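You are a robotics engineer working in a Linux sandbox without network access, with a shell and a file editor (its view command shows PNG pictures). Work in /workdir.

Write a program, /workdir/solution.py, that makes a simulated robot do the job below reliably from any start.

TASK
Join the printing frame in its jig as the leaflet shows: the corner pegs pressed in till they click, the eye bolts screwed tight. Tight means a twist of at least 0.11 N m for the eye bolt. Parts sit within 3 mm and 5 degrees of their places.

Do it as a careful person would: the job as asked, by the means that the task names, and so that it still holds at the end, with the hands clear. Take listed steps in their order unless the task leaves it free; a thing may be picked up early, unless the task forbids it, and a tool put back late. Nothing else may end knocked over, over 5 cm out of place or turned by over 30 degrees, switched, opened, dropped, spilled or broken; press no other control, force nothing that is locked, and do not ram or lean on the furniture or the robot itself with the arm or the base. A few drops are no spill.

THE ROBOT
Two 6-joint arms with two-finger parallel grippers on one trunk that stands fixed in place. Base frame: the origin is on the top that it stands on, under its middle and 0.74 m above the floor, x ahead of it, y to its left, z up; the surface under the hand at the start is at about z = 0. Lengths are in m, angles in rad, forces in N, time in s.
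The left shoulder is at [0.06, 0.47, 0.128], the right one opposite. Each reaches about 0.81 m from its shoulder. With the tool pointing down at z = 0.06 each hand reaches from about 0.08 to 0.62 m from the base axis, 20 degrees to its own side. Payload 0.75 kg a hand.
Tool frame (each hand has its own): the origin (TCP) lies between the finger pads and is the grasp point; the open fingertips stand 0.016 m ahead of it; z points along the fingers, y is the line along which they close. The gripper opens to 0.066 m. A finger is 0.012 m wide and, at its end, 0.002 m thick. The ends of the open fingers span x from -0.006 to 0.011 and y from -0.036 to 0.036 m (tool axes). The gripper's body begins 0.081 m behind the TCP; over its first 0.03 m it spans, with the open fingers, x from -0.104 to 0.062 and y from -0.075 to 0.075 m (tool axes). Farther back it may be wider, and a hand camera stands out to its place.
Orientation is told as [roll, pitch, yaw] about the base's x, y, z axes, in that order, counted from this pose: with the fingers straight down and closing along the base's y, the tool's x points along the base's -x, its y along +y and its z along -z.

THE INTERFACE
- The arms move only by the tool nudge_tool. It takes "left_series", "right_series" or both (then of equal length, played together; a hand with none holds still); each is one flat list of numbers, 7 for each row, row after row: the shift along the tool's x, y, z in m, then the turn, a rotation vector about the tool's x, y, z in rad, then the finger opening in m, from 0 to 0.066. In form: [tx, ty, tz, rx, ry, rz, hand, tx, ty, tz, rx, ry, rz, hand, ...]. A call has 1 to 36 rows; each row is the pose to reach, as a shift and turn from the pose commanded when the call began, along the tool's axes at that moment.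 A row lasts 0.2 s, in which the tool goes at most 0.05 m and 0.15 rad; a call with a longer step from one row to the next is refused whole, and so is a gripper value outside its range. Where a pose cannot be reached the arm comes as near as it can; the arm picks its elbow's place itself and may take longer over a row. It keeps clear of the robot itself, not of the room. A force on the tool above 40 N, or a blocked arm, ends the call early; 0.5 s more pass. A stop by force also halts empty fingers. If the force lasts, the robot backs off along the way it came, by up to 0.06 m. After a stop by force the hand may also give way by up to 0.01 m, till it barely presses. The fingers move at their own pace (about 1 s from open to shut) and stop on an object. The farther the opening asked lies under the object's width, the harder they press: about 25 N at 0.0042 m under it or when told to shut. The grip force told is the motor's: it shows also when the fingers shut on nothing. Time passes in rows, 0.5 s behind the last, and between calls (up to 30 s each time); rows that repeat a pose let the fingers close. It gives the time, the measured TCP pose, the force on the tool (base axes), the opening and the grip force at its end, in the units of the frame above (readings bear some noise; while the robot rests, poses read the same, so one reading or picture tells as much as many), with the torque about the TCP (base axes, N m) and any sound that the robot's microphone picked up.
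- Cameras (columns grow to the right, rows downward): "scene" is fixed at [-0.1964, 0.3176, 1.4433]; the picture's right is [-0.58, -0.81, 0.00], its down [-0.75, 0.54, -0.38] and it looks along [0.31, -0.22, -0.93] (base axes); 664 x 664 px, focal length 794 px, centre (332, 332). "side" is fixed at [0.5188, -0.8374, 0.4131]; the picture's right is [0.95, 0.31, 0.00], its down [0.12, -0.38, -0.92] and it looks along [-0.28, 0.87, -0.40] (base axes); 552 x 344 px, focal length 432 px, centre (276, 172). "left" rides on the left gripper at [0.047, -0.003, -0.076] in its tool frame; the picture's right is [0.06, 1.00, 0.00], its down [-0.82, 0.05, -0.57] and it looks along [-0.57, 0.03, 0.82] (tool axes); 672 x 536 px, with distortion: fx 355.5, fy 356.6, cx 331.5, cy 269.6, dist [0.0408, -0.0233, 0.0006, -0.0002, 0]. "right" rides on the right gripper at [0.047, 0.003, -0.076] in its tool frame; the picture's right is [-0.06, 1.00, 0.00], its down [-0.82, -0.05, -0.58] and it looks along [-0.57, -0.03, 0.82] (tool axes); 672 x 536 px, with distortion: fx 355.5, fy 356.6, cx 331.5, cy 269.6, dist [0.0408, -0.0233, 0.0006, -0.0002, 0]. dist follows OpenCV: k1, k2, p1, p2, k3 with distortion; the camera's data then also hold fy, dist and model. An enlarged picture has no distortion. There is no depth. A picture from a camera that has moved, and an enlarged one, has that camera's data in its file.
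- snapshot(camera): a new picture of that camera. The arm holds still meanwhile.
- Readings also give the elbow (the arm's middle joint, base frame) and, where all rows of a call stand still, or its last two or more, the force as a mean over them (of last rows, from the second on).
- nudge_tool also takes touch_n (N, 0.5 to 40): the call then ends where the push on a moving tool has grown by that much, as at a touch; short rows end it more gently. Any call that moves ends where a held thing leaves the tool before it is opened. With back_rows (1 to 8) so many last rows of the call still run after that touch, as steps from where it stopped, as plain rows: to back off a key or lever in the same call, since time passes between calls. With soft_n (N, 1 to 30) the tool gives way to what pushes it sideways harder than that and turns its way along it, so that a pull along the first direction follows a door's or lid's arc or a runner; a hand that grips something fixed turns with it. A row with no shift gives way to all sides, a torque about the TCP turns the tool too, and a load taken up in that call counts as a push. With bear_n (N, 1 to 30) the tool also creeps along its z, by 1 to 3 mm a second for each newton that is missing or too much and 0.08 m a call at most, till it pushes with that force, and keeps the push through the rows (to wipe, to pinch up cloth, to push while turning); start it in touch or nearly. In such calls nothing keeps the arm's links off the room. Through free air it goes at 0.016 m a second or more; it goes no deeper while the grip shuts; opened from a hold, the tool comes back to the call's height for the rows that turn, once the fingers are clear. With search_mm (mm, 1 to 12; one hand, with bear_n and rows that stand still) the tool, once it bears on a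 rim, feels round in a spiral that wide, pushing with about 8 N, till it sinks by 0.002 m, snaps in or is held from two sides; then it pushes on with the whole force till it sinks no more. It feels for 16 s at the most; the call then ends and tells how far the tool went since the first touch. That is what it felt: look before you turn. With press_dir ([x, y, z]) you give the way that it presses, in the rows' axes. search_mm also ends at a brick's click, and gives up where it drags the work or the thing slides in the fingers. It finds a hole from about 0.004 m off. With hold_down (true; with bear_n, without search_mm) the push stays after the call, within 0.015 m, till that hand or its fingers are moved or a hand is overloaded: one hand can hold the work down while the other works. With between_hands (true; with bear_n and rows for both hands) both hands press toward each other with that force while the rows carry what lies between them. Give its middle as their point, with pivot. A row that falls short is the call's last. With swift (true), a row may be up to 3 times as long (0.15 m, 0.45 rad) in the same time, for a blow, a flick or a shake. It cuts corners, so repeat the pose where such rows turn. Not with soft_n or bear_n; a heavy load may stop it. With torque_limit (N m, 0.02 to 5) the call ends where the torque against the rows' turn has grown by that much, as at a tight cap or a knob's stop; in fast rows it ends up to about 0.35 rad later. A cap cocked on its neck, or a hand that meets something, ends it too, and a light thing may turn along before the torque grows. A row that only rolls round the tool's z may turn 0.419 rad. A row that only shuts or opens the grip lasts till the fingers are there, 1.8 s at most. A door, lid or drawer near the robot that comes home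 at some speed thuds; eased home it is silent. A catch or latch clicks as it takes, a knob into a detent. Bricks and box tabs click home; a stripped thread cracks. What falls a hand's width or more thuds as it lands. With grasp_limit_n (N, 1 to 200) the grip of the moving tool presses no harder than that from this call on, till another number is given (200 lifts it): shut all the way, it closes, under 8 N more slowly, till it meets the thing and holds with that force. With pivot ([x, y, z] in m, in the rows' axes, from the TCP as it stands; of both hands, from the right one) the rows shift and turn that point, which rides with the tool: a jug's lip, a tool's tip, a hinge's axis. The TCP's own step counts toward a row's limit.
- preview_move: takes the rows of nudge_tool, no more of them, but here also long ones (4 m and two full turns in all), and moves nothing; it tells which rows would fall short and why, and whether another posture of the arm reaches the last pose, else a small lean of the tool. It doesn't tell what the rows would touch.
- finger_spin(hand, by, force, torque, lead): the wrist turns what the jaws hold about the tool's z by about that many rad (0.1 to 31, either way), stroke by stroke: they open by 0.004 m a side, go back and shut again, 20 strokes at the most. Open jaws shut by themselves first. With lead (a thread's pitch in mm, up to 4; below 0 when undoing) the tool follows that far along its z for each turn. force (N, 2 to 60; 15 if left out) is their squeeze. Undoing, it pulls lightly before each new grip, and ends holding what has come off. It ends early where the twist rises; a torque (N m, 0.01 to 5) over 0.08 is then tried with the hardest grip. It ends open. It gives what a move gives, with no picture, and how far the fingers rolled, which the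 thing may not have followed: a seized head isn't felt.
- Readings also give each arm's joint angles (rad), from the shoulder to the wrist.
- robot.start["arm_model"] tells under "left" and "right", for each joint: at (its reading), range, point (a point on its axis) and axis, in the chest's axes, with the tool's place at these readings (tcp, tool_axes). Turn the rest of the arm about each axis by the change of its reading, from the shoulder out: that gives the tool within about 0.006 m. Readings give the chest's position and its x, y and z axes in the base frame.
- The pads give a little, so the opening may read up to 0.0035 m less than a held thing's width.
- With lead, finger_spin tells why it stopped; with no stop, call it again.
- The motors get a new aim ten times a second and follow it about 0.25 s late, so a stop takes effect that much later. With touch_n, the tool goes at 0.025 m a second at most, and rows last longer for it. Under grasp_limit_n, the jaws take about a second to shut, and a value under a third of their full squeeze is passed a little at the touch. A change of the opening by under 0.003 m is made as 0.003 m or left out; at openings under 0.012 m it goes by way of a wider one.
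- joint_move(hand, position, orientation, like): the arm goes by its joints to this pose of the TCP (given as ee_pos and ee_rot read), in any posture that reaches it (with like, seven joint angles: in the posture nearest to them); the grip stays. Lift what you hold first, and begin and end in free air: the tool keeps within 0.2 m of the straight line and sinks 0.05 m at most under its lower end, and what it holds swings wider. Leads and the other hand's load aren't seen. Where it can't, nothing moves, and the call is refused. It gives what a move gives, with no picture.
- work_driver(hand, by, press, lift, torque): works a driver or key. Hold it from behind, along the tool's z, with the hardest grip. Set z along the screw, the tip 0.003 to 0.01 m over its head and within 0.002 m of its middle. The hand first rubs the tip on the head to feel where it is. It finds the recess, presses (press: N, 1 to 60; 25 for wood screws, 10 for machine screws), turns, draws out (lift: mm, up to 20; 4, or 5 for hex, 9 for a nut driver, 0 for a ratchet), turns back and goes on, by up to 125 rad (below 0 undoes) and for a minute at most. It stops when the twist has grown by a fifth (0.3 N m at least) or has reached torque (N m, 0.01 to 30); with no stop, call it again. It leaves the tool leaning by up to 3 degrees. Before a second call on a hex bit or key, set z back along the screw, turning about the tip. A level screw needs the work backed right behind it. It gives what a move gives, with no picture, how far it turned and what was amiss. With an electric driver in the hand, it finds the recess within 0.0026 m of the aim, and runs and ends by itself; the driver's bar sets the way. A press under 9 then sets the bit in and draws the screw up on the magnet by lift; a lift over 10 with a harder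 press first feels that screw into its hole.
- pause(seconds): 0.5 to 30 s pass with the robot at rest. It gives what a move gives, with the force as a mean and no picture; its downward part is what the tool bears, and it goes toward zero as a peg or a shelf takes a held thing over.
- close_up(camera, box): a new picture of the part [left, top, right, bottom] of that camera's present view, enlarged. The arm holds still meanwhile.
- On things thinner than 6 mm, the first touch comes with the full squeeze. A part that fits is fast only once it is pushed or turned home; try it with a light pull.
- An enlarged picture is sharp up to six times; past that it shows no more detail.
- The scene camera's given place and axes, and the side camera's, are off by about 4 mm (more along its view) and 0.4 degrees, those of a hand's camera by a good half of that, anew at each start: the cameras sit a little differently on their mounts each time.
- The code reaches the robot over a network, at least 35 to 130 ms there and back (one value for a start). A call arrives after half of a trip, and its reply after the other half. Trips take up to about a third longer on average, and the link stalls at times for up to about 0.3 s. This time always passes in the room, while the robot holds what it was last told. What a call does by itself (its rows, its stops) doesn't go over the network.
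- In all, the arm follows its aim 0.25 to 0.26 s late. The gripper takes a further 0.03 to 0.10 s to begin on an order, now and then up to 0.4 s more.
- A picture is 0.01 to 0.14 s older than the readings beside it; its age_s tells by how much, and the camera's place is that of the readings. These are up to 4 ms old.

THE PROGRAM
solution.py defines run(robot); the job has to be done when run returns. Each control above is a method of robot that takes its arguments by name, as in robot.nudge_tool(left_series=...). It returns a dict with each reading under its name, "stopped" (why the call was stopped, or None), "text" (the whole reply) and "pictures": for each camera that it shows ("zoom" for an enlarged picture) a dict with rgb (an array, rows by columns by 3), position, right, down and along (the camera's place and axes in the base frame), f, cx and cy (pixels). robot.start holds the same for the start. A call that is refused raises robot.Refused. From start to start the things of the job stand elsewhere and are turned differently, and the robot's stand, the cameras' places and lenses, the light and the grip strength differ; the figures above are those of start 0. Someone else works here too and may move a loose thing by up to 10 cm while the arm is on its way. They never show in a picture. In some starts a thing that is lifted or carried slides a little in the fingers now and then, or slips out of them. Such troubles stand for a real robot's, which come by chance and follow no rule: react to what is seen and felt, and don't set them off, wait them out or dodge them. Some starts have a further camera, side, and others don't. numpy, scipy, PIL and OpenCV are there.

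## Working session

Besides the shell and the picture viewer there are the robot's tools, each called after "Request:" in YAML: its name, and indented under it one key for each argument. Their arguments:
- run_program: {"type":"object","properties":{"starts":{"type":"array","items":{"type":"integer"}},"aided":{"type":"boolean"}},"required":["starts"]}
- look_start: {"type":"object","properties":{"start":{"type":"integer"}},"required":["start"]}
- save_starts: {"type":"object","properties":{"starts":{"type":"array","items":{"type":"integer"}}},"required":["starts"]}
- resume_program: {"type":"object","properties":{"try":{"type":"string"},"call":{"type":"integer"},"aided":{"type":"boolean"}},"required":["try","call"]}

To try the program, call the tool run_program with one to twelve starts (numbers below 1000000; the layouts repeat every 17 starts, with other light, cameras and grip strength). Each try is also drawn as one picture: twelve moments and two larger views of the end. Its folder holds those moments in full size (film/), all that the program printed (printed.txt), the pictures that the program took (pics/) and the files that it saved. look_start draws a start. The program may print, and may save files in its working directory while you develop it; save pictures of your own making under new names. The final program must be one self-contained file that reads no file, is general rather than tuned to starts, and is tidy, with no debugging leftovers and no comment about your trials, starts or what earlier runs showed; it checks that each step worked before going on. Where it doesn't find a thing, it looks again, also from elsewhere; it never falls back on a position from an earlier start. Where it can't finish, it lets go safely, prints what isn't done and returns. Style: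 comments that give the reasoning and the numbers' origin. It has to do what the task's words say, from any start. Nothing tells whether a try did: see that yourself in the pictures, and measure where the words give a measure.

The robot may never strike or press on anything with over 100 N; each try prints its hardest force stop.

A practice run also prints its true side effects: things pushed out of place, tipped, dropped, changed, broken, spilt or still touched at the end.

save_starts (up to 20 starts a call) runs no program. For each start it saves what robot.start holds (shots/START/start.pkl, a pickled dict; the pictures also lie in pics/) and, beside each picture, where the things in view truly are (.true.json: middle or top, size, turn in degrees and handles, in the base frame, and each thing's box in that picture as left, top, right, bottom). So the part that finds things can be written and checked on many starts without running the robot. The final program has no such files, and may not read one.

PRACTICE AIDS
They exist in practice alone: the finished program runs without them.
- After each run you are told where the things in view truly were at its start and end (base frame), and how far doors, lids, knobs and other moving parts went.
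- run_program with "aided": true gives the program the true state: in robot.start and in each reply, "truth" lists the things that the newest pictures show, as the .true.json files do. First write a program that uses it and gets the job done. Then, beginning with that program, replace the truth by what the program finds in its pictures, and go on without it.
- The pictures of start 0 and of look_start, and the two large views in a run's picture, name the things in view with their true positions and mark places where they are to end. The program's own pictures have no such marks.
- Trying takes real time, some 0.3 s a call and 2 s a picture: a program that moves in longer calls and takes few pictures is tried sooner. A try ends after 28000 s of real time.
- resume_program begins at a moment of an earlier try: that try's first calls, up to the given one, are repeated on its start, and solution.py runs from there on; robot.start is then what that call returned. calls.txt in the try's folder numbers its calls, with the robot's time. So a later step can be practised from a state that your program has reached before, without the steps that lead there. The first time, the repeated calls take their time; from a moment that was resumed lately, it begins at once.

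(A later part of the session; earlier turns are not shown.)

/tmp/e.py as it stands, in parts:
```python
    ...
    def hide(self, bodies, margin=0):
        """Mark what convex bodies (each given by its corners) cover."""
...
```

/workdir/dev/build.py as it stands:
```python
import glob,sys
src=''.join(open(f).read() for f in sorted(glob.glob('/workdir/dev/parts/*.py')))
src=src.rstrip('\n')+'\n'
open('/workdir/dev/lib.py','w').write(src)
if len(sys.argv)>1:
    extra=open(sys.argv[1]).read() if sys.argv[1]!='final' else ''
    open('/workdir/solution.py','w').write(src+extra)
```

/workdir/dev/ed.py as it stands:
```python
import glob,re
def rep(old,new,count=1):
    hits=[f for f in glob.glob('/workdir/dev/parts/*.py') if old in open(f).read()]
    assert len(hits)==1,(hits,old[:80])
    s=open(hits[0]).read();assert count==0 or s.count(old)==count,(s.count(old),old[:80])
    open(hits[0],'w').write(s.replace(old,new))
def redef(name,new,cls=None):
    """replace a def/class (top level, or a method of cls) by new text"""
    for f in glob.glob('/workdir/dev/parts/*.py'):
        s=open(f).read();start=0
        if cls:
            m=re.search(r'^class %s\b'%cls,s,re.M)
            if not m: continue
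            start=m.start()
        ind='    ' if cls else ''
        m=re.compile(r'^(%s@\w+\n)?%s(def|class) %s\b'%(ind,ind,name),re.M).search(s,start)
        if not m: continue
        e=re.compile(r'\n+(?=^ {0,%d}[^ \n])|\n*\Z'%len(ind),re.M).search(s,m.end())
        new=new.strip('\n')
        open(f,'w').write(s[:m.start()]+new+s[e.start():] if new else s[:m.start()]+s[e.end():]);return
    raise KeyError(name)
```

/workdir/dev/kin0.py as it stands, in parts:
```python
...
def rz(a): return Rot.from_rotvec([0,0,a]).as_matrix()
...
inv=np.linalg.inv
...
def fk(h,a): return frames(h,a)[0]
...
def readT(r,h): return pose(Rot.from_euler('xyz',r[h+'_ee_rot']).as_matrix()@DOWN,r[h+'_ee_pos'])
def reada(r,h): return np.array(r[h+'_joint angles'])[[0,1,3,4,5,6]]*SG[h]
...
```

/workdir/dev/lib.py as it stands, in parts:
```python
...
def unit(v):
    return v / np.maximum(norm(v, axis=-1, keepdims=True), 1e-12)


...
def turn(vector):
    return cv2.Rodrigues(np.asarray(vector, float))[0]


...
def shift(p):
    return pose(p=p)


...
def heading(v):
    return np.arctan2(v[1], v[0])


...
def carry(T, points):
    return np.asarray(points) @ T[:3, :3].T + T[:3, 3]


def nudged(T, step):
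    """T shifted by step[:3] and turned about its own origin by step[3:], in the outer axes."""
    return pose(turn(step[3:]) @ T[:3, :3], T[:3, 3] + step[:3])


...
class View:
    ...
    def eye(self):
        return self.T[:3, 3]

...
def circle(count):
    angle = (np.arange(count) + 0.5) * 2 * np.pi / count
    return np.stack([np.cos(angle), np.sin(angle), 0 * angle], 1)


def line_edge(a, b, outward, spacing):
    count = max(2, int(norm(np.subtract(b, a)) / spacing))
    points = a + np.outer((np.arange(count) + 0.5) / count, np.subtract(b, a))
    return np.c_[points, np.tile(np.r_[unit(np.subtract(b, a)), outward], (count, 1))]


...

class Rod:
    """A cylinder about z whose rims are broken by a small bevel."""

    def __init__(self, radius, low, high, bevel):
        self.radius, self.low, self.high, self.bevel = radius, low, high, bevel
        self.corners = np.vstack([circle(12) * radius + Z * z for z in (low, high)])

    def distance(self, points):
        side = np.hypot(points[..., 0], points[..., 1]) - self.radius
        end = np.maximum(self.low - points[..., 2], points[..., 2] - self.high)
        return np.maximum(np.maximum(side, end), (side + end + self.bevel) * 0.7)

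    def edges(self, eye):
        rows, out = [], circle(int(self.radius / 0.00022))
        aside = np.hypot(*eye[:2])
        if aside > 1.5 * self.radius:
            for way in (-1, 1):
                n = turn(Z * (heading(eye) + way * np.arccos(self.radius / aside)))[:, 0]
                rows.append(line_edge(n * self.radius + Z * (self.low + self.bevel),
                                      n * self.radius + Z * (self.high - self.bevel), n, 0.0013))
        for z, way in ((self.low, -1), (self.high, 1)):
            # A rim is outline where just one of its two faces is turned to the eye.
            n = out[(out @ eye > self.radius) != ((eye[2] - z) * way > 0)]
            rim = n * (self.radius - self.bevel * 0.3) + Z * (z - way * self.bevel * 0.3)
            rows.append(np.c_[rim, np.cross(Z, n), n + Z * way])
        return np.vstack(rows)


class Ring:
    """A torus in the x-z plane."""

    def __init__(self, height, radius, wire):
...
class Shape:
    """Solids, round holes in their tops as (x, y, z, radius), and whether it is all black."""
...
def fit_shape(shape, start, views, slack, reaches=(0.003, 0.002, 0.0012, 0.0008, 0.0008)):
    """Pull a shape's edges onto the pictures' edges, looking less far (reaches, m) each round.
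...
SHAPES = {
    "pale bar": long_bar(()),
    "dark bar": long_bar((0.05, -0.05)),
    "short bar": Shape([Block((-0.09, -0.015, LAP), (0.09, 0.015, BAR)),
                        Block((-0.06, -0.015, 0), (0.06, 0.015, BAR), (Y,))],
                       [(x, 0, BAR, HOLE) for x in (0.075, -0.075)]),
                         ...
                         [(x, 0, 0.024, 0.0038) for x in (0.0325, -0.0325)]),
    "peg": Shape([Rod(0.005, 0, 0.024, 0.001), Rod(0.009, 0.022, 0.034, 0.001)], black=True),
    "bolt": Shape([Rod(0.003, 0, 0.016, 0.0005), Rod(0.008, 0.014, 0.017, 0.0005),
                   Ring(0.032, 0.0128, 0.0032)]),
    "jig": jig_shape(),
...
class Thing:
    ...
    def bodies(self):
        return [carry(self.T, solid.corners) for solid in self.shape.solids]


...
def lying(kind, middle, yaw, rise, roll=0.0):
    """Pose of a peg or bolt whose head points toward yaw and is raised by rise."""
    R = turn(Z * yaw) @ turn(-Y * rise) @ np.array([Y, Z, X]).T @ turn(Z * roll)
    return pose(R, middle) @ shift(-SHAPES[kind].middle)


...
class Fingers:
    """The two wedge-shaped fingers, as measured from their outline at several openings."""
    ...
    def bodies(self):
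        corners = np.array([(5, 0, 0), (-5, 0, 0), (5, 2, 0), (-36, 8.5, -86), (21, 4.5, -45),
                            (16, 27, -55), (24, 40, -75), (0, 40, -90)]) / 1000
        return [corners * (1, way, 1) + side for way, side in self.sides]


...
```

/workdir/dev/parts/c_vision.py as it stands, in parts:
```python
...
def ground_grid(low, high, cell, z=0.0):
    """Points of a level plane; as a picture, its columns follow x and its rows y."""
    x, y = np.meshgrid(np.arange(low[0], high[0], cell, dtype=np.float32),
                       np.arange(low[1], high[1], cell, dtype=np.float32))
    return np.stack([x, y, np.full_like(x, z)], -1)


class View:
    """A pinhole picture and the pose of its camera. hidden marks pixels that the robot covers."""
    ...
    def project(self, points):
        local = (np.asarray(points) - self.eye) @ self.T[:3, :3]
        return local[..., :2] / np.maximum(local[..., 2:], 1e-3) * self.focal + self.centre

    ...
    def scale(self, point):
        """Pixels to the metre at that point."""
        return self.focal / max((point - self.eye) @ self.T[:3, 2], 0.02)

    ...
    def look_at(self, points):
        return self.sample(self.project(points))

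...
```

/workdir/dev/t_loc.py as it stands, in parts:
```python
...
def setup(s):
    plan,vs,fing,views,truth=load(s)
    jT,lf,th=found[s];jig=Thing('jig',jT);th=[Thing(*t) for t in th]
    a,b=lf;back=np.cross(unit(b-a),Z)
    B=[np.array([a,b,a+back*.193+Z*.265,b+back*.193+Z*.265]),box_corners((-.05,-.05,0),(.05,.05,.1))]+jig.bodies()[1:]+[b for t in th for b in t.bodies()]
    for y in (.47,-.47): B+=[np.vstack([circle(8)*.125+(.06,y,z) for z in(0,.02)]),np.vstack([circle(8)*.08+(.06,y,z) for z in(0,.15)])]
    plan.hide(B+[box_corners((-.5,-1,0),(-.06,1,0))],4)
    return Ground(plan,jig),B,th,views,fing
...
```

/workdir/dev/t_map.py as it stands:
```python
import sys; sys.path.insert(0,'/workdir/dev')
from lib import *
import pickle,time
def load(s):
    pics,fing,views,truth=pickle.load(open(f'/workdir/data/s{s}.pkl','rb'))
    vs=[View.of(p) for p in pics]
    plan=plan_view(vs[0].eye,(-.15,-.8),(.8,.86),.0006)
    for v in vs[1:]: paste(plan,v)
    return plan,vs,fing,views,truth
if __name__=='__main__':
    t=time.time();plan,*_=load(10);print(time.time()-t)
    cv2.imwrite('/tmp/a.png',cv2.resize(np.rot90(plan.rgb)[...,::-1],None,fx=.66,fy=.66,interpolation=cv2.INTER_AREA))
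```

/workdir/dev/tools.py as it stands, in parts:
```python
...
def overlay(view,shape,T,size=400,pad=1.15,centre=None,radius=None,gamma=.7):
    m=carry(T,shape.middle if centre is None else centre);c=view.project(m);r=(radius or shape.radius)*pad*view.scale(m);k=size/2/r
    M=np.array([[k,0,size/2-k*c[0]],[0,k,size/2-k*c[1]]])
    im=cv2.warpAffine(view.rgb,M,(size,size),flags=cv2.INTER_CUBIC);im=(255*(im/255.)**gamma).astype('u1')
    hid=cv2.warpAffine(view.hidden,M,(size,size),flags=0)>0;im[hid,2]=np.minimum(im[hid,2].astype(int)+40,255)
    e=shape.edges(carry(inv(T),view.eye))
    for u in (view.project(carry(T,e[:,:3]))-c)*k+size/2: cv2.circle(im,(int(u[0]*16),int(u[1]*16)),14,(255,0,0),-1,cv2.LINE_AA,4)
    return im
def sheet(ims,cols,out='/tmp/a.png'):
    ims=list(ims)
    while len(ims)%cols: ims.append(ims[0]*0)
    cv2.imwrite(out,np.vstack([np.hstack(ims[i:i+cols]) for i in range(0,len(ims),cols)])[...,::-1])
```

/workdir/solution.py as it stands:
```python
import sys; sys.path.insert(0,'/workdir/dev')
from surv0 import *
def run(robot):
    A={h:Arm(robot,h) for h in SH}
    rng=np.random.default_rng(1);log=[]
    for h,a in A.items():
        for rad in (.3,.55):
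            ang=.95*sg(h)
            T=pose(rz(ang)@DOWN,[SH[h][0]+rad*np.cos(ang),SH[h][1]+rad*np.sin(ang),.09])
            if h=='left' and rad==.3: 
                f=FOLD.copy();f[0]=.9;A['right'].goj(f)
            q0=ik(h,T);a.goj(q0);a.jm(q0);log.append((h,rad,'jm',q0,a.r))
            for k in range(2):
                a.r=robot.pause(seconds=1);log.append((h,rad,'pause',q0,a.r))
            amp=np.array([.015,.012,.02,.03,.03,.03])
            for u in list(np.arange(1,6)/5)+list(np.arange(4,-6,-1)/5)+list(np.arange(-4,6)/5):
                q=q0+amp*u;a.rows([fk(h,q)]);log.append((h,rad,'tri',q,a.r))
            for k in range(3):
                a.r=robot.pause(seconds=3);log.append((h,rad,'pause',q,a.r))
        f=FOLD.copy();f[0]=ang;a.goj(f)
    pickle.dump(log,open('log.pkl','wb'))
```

```bash
cd /workdir/dev; cat > /tmp/v.py <<'E'
from kin0 import *
import pickle
np.set_printoptions(suppress=True,precision=1,linewidth=170)
for s,h,rad in ((0,'right',.55),(7,'right',.3)):
    log=pickle.load(open(f'/workdir/runs/009_start{s}/log.pkl','rb'))
    L=[l for l in log if l[0]==h and l[1]==rad];q0=L[0][3];T0=fk(h,q0);R=rz(q0[0])
    for _,_,k,q,r in L:
        T=readT(r,h);C=fk(h,q)
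        print(k[:3],'%4.1f'%((q-q0)[0]/.015),(T-T0)[:3,3]@R*1e3,(T-C)[:3,3]@R*1e3,(reada(r,h)-q0)*1e3)
print(r['text'])
E
./py /tmp/v.py
```

```text
jm  0.0 [-3.   1.8 -8.5] [-3.   1.8 -8.5] [ 3.  12.   4.9  2.   5.5  0. ]
pau  0.0 [-2.8  1.7 -8.4] [-2.8  1.7 -8.4] [ 3.  14.   4.9  2.   5.5  0. ]
pau  0.0 [-2.7  1.7 -8.4] [-2.7  1.7 -8.4] [ 3.  14.   2.9  2.   5.5  0. ]
tri  0.2 [-3.8  2.9 -9.1] [-1.6  0.  -6.6] [ 3.  14.   6.9  5.   7.5  3. ]
tri  0.4 [ -6.6   3.8 -12.6] [-2.3 -1.9 -7.6] [ 3.  17.   9.9 10.  15.5 10. ]
tri  0.6 [ -7.1   5.8 -13.1] [-0.5 -2.7 -5.7] [ 5.  17.  13.9 17.  14.5 14. ]
tri  0.8 [ -8.5   9.9 -14.7] [ 0.2 -1.4 -4.9] [10.  19.  15.9 23.  21.5 19. ]
tri  1.0 [-12.7  11.9 -18.7] [-1.6 -2.2 -6.6] [12.  24.  20.9 30.  31.5 28. ]
tri  0.8 [-12.5  12.  -18.9] [-3.7  0.7 -9.1] [12.  24.  20.9 30.  31.5 23. ]
tri  0.6 [-11.1  10.6 -18.7] [ -4.6   2.1 -11.3] [12.  24.  18.9 21.  26.5 23. ]
tri  0.4 [ -8.9   7.8 -18.8] [ -4.5   2.1 -13.8] [10.  24.  18.9 14.  15.5 12. ]
tri  0.2 [ -6.7   4.9 -18.7] [ -4.6   2.1 -16.2] [ 6.  24.  16.9  5.   7.5 10. ]
tri  0.0 [ -5.8   1.9 -17.9] [ -5.8   1.9 -17.9] [ 3.  26.  15.9 -0.   5.5  5. ]
tri -0.2 [ -3.8  -1.1 -17.8] [ -6.    1.7 -20.3] [-1.  24.  13.9 -2.  -3.5 -7. ]
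tri -0.4 [ -1.4  -4.  -16.9] [ -5.6   1.7 -22. ] [ -4.   24.   11.9  -9.  -13.5  -9. ]
tri -0.6 [  1.9  -6.5 -12. ] [ -4.5   2.1 -19.7] [ -6.   26.   -5.1 -16.  -10.5 -17. ]
tri -0.8 [  3.7  -9.  -11.8] [ -4.6   2.5 -22.2] [ -8.   24.   -5.1 -24.  -20.5 -19. ]
tri -1.0 [  5.  -12.5 -10.9] [ -5.4   1.9 -24. ] [-11.   24.   -9.1 -31.  -22.5 -30. ]
tri -0.8 [  5.5 -11.4 -10.8] [ -2.9   0.1 -21.2] [-11.   24.   -7.1 -26.  -26.5 -28. ]
tri -0.6 [  3.8 -10.3 -10.7] [ -2.5  -1.7 -18.4] [-11.   24.   -7.1 -19.  -17.5 -23. ]
tri -0.4 [  1.5  -8.9 -13.1] [ -2.8  -3.2 -18.2] [-11.   23.    2.9 -14.  -19.5 -21. ]
tri -0.2 [ -0.3  -5.7 -14.1] [ -2.4  -2.9 -16.6] [ -8.   23.    6.9  -7.  -12.5  -7. ]
tri  0.0 [ -3.   -2.8 -13.7] [ -3.   -2.8 -13.7] [-4.  23.   4.9 -2.   1.5 -5. ]
tri  0.2 [ -3.7  -0.4 -13.8] [ -1.6  -3.3 -11.3] [-2.  23.   6.9  3.   3.5 -2. ]
tri  0.4 [ -5.8   2.3 -15.1] [ -1.4  -3.4 -10.1] [ 1.  21.  11.9  9.   8.5  9. ]
tri  0.6 [ -7.2   6.1 -16.2] [-0.6 -2.4 -8.8] [ 6.  21.  15.9 16.  12.5 12. ]
tri  0.8 [ -9.5   8.  -15.9] [-0.7 -3.3 -6.1] [ 6.  21.  15.9 23.  22.5 23. ]
tri  1.0 [-11.8  11.2 -18.1] [-0.8 -2.8 -6. ] [10.  21.  23.9 28.  24.5 26. ]
pau  1.0 [-12.5  11.6 -19.3] [-1.4 -2.4 -7.2] [12.  21.  27.9 28.  24.5 26. ]
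pau  1.0 [-12.6  11.8 -19.8] [-1.6 -2.3 -7.7] [12.  23.  27.9 28.  24.5 26. ]
pau  1.0 [-12.6  12.  -20.3] [-1.6 -2.1 -8.2] [12.  23.  27.9 28.  26.5 26. ]
jm  0.0 [-0.5 -0.6 -0.6] [-0.5 -0.6 -0.6] [-1.   1.1 -1.5 -2.   1.8 -0. ]
pau  0.0 [-0.8 -0.3 -1.2] [-0.8 -0.3 -1.2] [-1.   5.1  0.5 -2.   1.8 -0. ]
pau  0.0 [-0.9 -0.3 -1.4] [-0.9 -0.3 -1.4] [-1.   5.1  0.5 -2.   1.8 -0. ]
tri  0.2 [-3.3  1.1 -3.6] [-0.6 -0.8 -1.8] [ 1.   5.1  7.5  5.   1.8 -0. ]
tri  0.4 [-5.1  2.9 -4.4] [ 0.3 -1.  -0.9] [ 5.   7.1  9.5 10.   6.8  9. ]
tri  0.6 [-7.6  4.7 -6.4] [ 0.5 -1.1 -1.3] [ 6.   8.1 14.5 17.   9.8 16. ]
tri  0.8 [-11.2   6.3  -8.3] [-0.4 -1.5 -1.5] [ 8.  12.1 19.5 21.  18.8 17. ]
tri  1.0 [-14.    8.   -9.8] [-0.5 -1.7 -1.4] [12.  19.1 19.5 26.  29.8 26. ]
tri  0.8 [-13.2   7.4 -10.1] [-2.4 -0.3 -3.3] [12.  19.1 19.5 23.  27.8 30. ]
tri  0.6 [-12.1   6.6 -10.2] [-4.1  0.8 -5.1] [12.  19.1 19.5 17.  22.8 26. ]
tri  0.4 [-10.1   5.7 -10.2] [-4.8  1.8 -6.7] [10.  19.1 19.5 14.  11.8 17. ]
tri  0.2 [-8.   3.3 -8.5] [-5.3  1.3 -6.7] [ 5.  17.1 12.5 12.  11.8  3. ]
tri  0.0 [-5.5  0.8 -7.2] [-5.5  0.8 -7.2] [ 3.  17.1  7.5  0.   9.8  2. ]
tri -0.2 [-2.8 -1.5 -6.9] [-5.4  0.5 -8.7] [-4.  17.1  5.5 -2.  -0.2 -5. ]
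tri -0.4 [-0.6 -3.6 -5.7] [-5.9  0.3 -9.3] [ -6.   17.1   2.5 -12.   -7.2 -10. ]
tri -0.6 [ 1.2 -5.5 -4. ] [-6.7  0.4 -9.5] [-11.   14.1  -1.5 -12.   -9.2 -23. ]
tri -0.8 [ 4.1 -7.1 -2. ] [-6.4  0.7 -9.4] [-11.   10.1  -4.5 -21.  -18.2 -24. ]
tri -1.0 [ 6.9 -9.4 -0.3] [-6.1  0.5 -9.7] [-13.    7.1  -6.5 -30.  -28.2 -26. ]
tri -0.8 [ 7.4 -9.3  0.5] [-3.1 -1.5 -6.9] [-15.    7.1  -8.5 -28.  -26.2 -26. ]
tri -0.6 [ 5.9 -7.7  0.5] [-2.  -1.8 -5. ] [-15.    7.1  -8.5 -19.  -18.2 -23. ]
tri -0.4 [ 5.4 -6.1  0. ] [ 0.1 -2.1 -3.6] [-13.    7.1  -6.5 -12.  -18.2 -19. ]
tri -0.2 [ 3.5 -2.7 -0.7] [ 0.8 -0.7 -2.5] [ -4.    7.1  -4.5  -7.  -11.2 -10. ]
tri  0.0 [ 0.8 -0.9 -1.3] [ 0.8 -0.9 -1.3] [-1.   7.1 -2.5 -5.  -0.2  2. ]
tri  0.2 [-1.2  1.8 -2.5] [ 1.5 -0.2 -0.7] [ 6.   8.1  0.5  2.   2.8 12. ]
tri  0.4 [-4.8  3.4 -4.9] [ 0.5 -0.5 -1.4] [ 6.  10.1  7.5  7.   6.8 10. ]
tri  0.6 [-7.1  4.8 -6.3] [ 0.9 -1.1 -1.2] [ 8.  12.1 10.5 14.  13.8 16. ]
tri  0.8 [-10.3   5.8  -8.1] [ 0.4 -2.  -1.3] [ 8.  14.1 16.5 19.  18.8 21. ]
tri  1.0 [-13.5   8.   -9.8] [-0.  -1.6 -1.4] [12.  14.1 21.5 26.  25.8 30. ]
pau  1.0 [-14.2   8.2 -10.3] [-0.7 -1.5 -1.9] [12.  15.1 23.5 26.  25.8 30. ]
pau  1.0 [-14.9   8.2 -10.7] [-1.4 -1.5 -2.3] [13.  15.1 24.5 26.  25.8 30. ]
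pau  1.0 [-15.3   8.3 -11. ] [-1.8 -1.4 -2.6] [13.  15.1 24.5 26.  27.8 30. ]
clock: 114.4
left_ee_pos: [0.2255, 0.2417, 0.2192]
left_ee_rot: [0.002, 0.032, -0.953]
left_force: [0.6, -1.0, -0.7]
left_mean force: [0.29, -0.37, 0.17]
left_wrist_torque: [0.01, -0.03, -0.01]
left_width: 0.0659
left_gripper_force: 0.0
left_joint angles: [0.946, -0.234, 0.0, 1.854, -0.002, 1.555, -0.009]
left_elbow: [0.0528, 0.479, 0.4341]
right_ee_pos: [0.2189, -0.2336, 0.079]
right_ee_rot: [0.021, 0.068, 0.92]
right_force: [-0.1, -0.8, -0.1]
right_mean force: [0.09, 0.05, 0.28]
right_wrist_torque: [0.06, -0.02, -0.01]
right_width: 0.0659
right_gripper_force: 0.1
right_joint angles: [0.963, -0.065, 0.0, 2.169, 0.026, 1.105, 0.03]
right_elbow: [0.083, -0.437, 0.4311]
chest position: [-0.0001, 0.0001, 0.1281]
chest axes: [[1.0, 0.0, 0.0], [0.0, 1.0, 0.0], [0.0, 0.0, 1.0]]
```

```bash
cd /workdir/dev
cat > t_close.py <<'E'
from t_loc import *
def located(s):
    g,B,th,views,fing=setup(s);L=pickle.load(open(f'/workdir/data/loc{s}.pkl','rb'));V=[]
    for h in views:
        for (r,p,c),e in zip(views[h],L[h]):
            if e is None: continue
            v=View.of(p);v.T=e[2];T=v.T@inv(e[3]);v.hide([carry(T,b) for b in Fingers(.066).bodies()],3);V.append(v)
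    return g,th,V
def sees(v,t,far=.22):
    c=carry(t.T,t.shape.corners);return v.look_at(c[None])[1].mean()>.9 and norm(v.eye-t.middle)<far
if __name__=='__main__':
    out=[]
    for s in range(15):
        g,th,V=located(s)
        for t in th:
            if t.kind in SMALL:
                vs=sorted([v for v in V if sees(v,t,.26)],key=lambda v:-v.scale(t.middle))[:5]
                if len(vs)>=3:
                    cs=[]
                    for v in vs:
                        x,y=np.maximum(v.project(t.middle).astype(int)-100,0);c=View(v.rgb[y:y+200,x:x+200].copy(),v.focal,v.centre-(x,y),v.T);c.hidden=v.hidden[y:y+200,x:x+200].copy();cs.append(c)
                    out.append((s,t.kind,t.T,cs))
    pickle.dump(out,open('/workdir/data/crops.pkl','wb'));print([(o[0],o[1],len(o[3])) for o in out])
E
./py t_close.py; cat > /tmp/v.py <<'E'
from tools import *
C=pickle.load(open('/workdir/data/crops.pkl','rb'));ims=[]
for kind in ('bolt','peg'):
  for s,k,T,vs in [c for c in C if c[1]==kind and len(c[3])==5][:2]:
    T,met,_=fit_shape(SHAPES[k],T,vs,np.array([.003,.003,.003,.2,.2,.2]));print(s,met,carry(T,SHAPES[k].middle),np.degrees(np.arcsin(T[2,2])))
    ims+=[overlay(v,SHAPES[k],T,330,1.0) for v in vs]
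sheet(ims,5)
E
./py /tmp/v.py
```

```text
[(0, 'peg', 5), (0, 'peg', 5), (0, 'bolt', 5), (0, 'bolt', 4), (1, 'peg', 5), (1, 'peg', 5), (1, 'peg', 5), (1, 'peg', 5), (1, 'peg', 5), (1, 'bolt', 5), (2, 'peg', 5), (2, 'bolt', 4), (3, 'peg', 5), (3, 'bolt', 5), (4, 'peg', 5), (5, 'peg', 5), (5, 'peg', 5), (5, 'peg', 4), (5, 'bolt', 4), (6, 'peg', 5), (6, 'peg', 3), (8, 'bolt', 5), (8, 'bolt', 5), (10, 'peg', 5), (10, 'peg', 4), (10, 'bolt', 3), (11, 'peg', 5), (11, 'bolt', 5), (12, 'bolt', 3), (13, 'peg', 4), (13, 'peg', 5), (13, 'peg', 5), (13, 'bolt', 3), (13, 'bolt', 4), (14, 'peg', 4), (14, 'peg', 5)]
0 0.4292301677055814 [0.25369378 0.33787632 0.00706041] 11.984093896211029
1 0.4240409925134707 [ 0.28631265 -0.07375448  0.01874206] -24.66681197552258
0 0.7383720932464033 [ 0.2862205 -0.2184147  0.0079423] 13.348168984183319
0 0.31031904524252235 [0.25345888 0.33740899 0.0049537 ] 31.03910632147746
```

View /tmp/a.png

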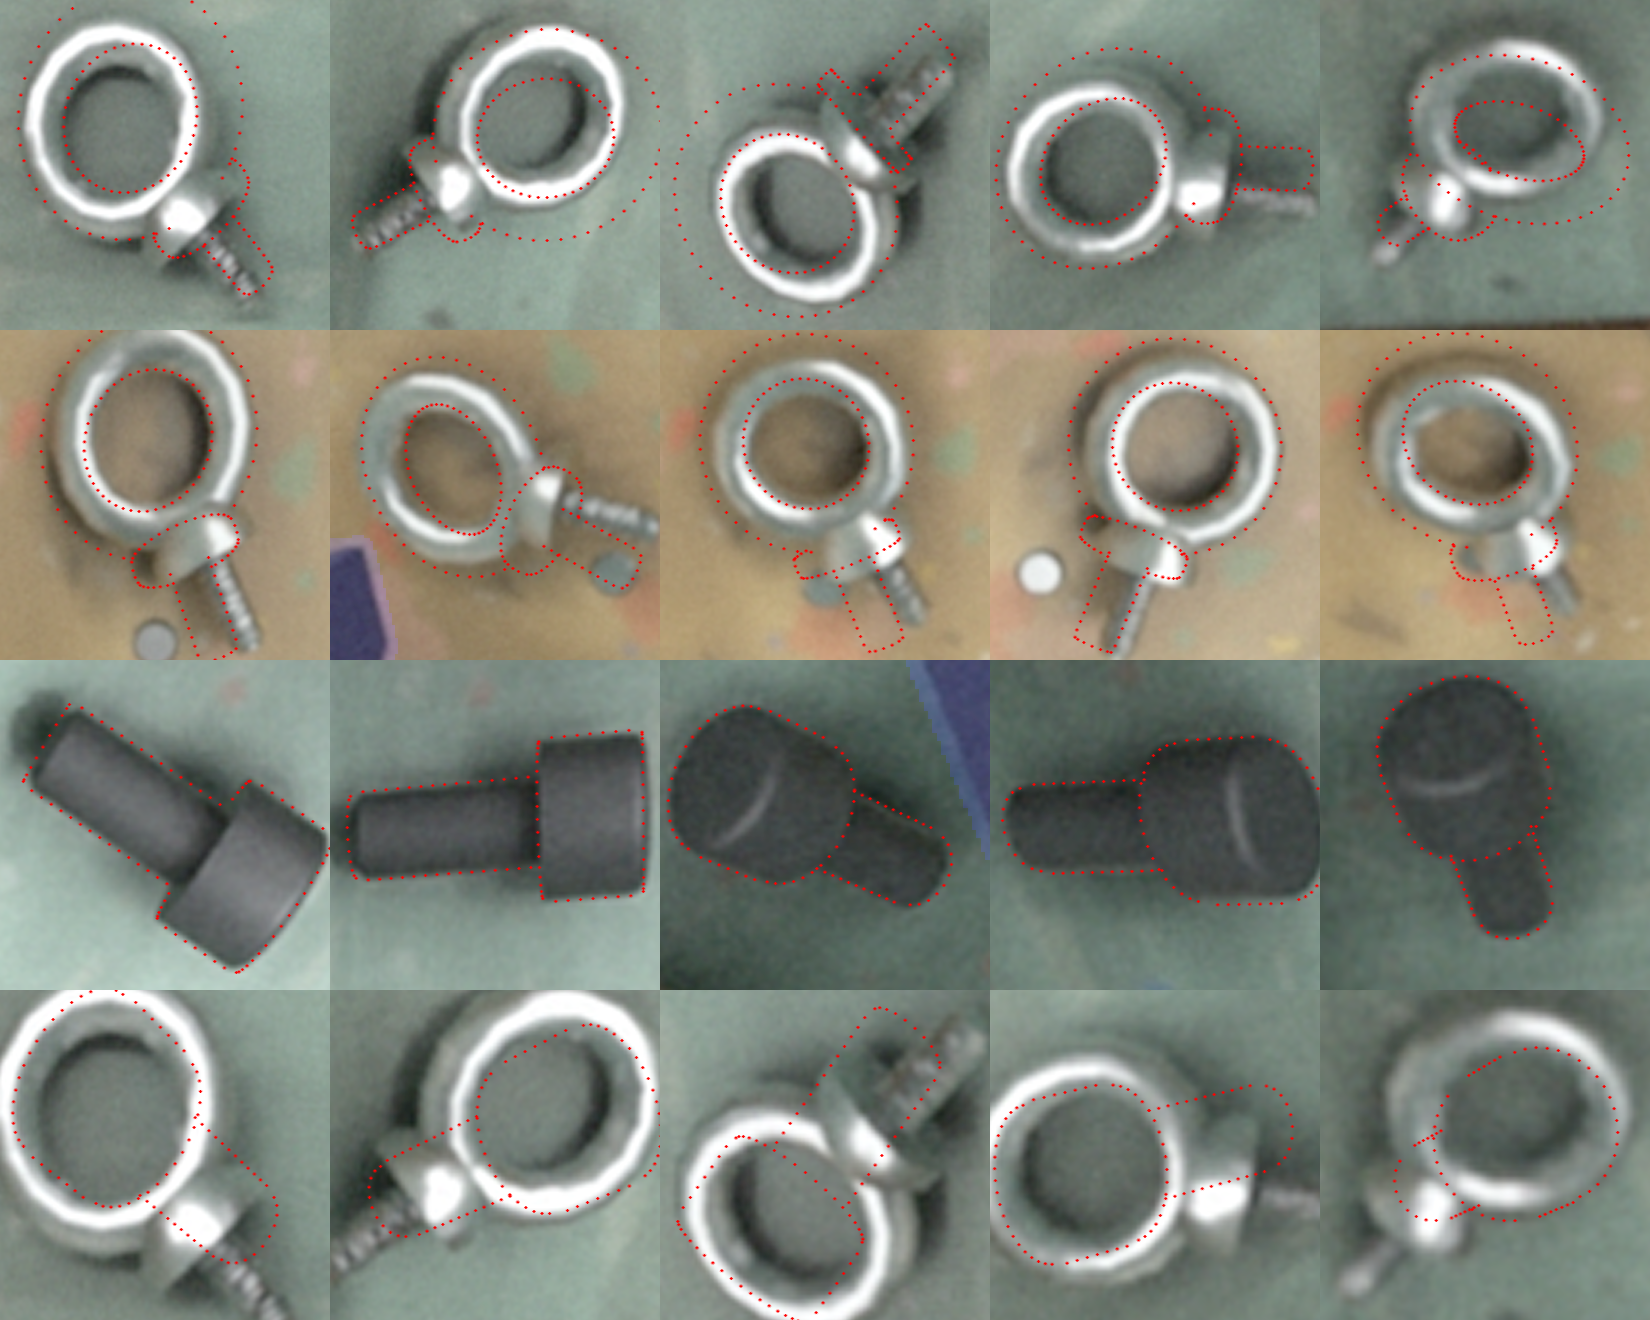

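```bash
cd /workdir/dev; cat > /tmp/e.py <<'E'
from ed import *
redef('Rod','''
class Rod:
    """A convex body of revolution about z, given by its profile as (z, radius) pairs."""

    def __init__(self, *profile):
        self.z, self.r = np.array(profile).T
        self.corners = np.vstack([circle(12) * r + Z * z for z, r in profile])
        # The faces from bottom to top: their normals as (outward, upward), and their offsets.
        self.faces = np.vstack([(0, -1), unit(np.c_[np.diff(self.z), -np.diff(self.r)]), (0, 1)])
        self.offsets = (self.faces * np.c_[self.r, self.z][np.r_[0, :len(self.z)]]).sum(1)

    def distance(self, points):
        section = np.stack([np.hypot(points[..., 0], points[..., 1]), points[..., 2]], -1)
        return (section @ self.faces.T - self.offsets).max(-1)

    def edges(self, eye):
        rows, aside = [], np.hypot(*eye[:2])
        for k, (z, r) in enumerate(zip(self.z, self.r)):
            # A rim is outline where just one of its two faces is turned to the eye.
            n, faces = circle(int(r / 0.00022)), self.faces[k:k + 2]
            facing = np.outer(n @ eye, faces[:, 0]) + eye[2] * faces[:, 1] > self.offsets[k:k + 2]
            n = n[facing[:, 0] != facing[:, 1]]
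            rows.append(np.c_[n * r + Z * z, np.cross(Z, n), n * faces[:, 0].sum() + Z * faces[:, 1].sum()])
            grazing = self.offsets[k] - eye[2] * faces[0, 1]
            if k and z - self.z[k - 1] > 0.002 and abs(grazing) < aside * faces[0, 0]:
                for way in (-1, 1):
                    n = turn(Z * (heading(eye) + way * np.arccos(grazing / aside / faces[0, 0])))[:, 0]
                    rows.append(line_edge(n * self.r[k - 1] + Z * self.z[k - 1], n * r + Z * z,
                                          n * faces[0, 0] + Z * faces[0, 1], 0.0013))
        return np.vstack(rows)
''')
rep('''Shape([Rod(0.005, 0, 0.024, 0.001), Rod(0.009, 0.022, 0.034, 0.001)], black=True),''','''Shape([Rod((0, 0.004), (0.001, 0.005), (0.024, 0.005)),
                  Rod((0.022, 0.009), (0.033, 0.009), (0.034, 0.008))], black=True),''')
rep('''Shape([Rod(0.003, 0, 0.016, 0.0005), Rod(0.008, 0.014, 0.017, 0.0005),
                   Ring(0.032, 0.0128, 0.0032)]),''','''Shape([Rod((0, 0.0025), (0.016, 0.0025)), Rod((0.014, 0.007), (0.02, 0.0045)),
                   Ring(0.032, 0.012, 0.003)]),''')
E
./py /tmp/e.py; ./py build.py; cat > t_dims.py <<'E'
from tools import *
np.set_printoptions(suppress=True,precision=2,linewidth=170)
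C=pickle.load(open('/workdir/data/crops.pkl','rb'))
def bolt(p):
    rs,ls,rc,hc,rt,ht,zc,R,w=p*1e-3
    return Shape([Rod((0,rs),(ls+.001,rs)),Rod((ls,rc),(ls+hc,rc),(ls+ht,rt)),Ring(zc,R,w)],black=True)
def peg(p):
    rs,b0,ls,rh,L,b1=p*1e-3
    return Shape([Rod((0,rs-b0),(b0,rs),(ls+.001,rs)),Rod((ls,rh),(L-b1,rh),(L,rh-b1))],black=True)
def sil(shape,T,v,px):
    e=carry(inv(T),v.eye);rays=unit(np.c_[(px-v.centre)/v.focal,np.ones(len(px))]@(T[:3,:3].T@v.T[:3,:3]).T)
    t=(shape.middle-e)@rays.T+np.arange(-.027,.027,.0009)[:,None]
    d=shape.distance((e+t[...,None]*rays).astype('f4'));t=t[d.argmin(0),np.arange(len(px))]+np.linspace(-.0006,.0006,7)[:,None]
    return shape.distance(e+t[...,None]*rays).min(0)*v.scale(carry(T,shape.middle))
def warm(v):
    l=np.log(v.rgb.astype('f4')+6);return l[...,0]-l[...,2]
if __name__=='__main__':
  ims=[]
  for s,k,T,vs in C:
    if k!='bolt' or carry(T,SHAPES[k].middle)[2]<.016: continue
    p0=np.array([2.7,14,7.5,1.5,4.5,6,32,11.5,2.8]);m=carry(T,Z*.024);T=lying('bolt',m,heading(T[:3,2]),rad(-10));x=np.r_[np.zeros(6),p0]
    P=lambda x:nudged(T@shift(Z*.024),x[:6]*np.r_[[1e-3]*3,[.03]*3])@shift(-Z*.024)
    for band,soft,pw in((12,2,10),(5,.8,1),(3,.6,.3)):
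        obs=[]
        for v in vs:
            px=ground_grid((50,50),(150,150),1)[...,:2].reshape(-1,2).astype(int);d=sil(bolt(x[6:]),P(x),v,px);w=warm(v)[px[:,1],px[:,0]]
            a=np.clip((np.median(w)-w)/(np.median(w)-np.percentile(w[d<0],35)),0,1);k=(abs(d)<band)&(v.hidden[px[:,1],px[:,0]]==0);obs.append((v,px[k][::2],a[k][::2]))
        x=least_squares(lambda x:np.r_[np.concatenate([1/(1+np.exp(sil(bolt(x[6:]),P(x),v,px)/soft))-a for v,px,a in obs]),(x[6:]-p0)*pw],x+1e-9,diff_step=None,jac=lambda x:(lambda f:np.array([(f(x+d)-f(x-d))/.1 for d in np.eye(15)*.05]).T)(lambda x:np.r_[np.concatenate([1/(1+np.exp(sil(bolt(x[6:]),P(x),v,px)/soft))-a for v,px,a in obs]),(x[6:]-p0)*pw]),max_nfev=8).x
    print(s,x[6:],np.degrees(np.arcsin(P(x)[2,[2,0]])),carry(P(x),Z*x[12]*1e-3)*1e3)
    ims+=([overlay(v,bolt(x[6:]),P(x),300,1.0) for v in vs]*2)[:5]
  sheet(ims[:15],5)
E
time ./py t_dims.py
```

```text
0 [ 7.79 15.14  7.17  1.44  7.76  6.48 35.38 11.69  2.99] [ 13.61 -26.17] [328.66 231.22  26.12]
1 [ 1.95 13.46  6.56  0.01  4.8   4.52 31.21 11.18  2.7 ] [-9.69 -0.66] [287.52 -81.06  18.61]
3 [ 1.9  13.18  4.65  3.46  3.92  4.72 31.24 11.18  2.51] [-9.55 -0.24] [346.85 -30.42  18.46]
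8 [ 1.98 15.26  5.72 -0.    3.97  5.75 31.   11.13  2.54] [-10.34  -0.29] [339.03  95.18  18.29]
8 [11.97 14.72  6.56  1.93  6.2   6.52 35.6  14.55  0.67] [1.12 9.27] [ 250.89 -112.57   20.17]
11 [ 2.01 13.32  4.81  2.13  4.97  4.66 31.43 11.21  2.53] [-10.66   0.41] [328.48  62.    18.6 ]
12 [ 1.77 15.68  5.74  0.03  3.41  5.59 31.11 11.07  2.42] [-8.87  2.79] [241.64 154.63  19.11]/workdir/dev/t_dims.py:27: RuntimeWarning: divide by zero encountered in divide
  a=np.clip((np.median(w)-w)/(np.median(w)-np.percentile(w[d<0],35)),0,1);k=(abs(d)<band)&(v.hidden[px[:,1],px[:,0]]==0);obs.append((v,px[k][::2],a[k][::2]))
/workdir/dev/t_dims.py:27: RuntimeWarning: invalid value encountered in divide
  a=np.clip((np.median(w)-w)/(np.median(w)-np.percentile(w[d<0],35)),0,1);k=(abs(d)<band)&(v.hidden[px[:,1],px[:,0]]==0);obs.append((v,px[k][::2],a[k][::2]))
Traceback (most recent call last):
  File "/workdir/dev/t_dims.py", line 28, in <module>
    x=least_squares(lambda x:np.r_[np.concatenate([1/(1+np.exp(sil(bolt(x[6:]),P(x),v,px)/soft))-a for v,px,a in obs]),(x[6:]-p0)*pw],x+1e-9,diff_step=None,jac=lambda x:(lambda f:np.array([(f(x+d)-f(x-d))/.1 for d in np.eye(15)*.05]).T)(lambda x:np.r_[np.concatenate([1/(1+np.exp(sil(bolt(x[6:]),P(x),v,px)/soft))-a for v,px,a in obs]),(x[6:]-p0)*pw]),max_nfev=8).x
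      ~~~~~~~~~~~~~^^^^^^^^^^^^^^^^^^^^^^^^^^^^^^^^^^^^^^^^^^^^^^^^^^^^^^^^^^^^^^^^^^^^^^^^^^^^^^^^^^^^^^^^^^^^^^^^^^^^^^^^^^^^^^^^^^^^^^^^^^^^^^^^^^^^^^^^^^^^^^^^^^^^^^^^^^^^^^^^^^^^^^^^^^^^^^^^^^^^^^^^^^^^^^^^^^^^^^^^^^^^^^^^^^^^^^^^^^^^^^^^^^^^^^^^^^^^^^^^^^^^^^^^^^^^^^^^^^^^^^^^^^^^^^^^^^^^^^^^^^^^^^^^^^^^^^^^^^^^^^^^^^^^^^^^^^^^^^^^^^^^^^^^^^^^^^^^^^^^^^^^
ValueError: Residuals are not finite in the initial point.

real	8m14.798s
user	7m54.928s
sys	0m2.300s
```

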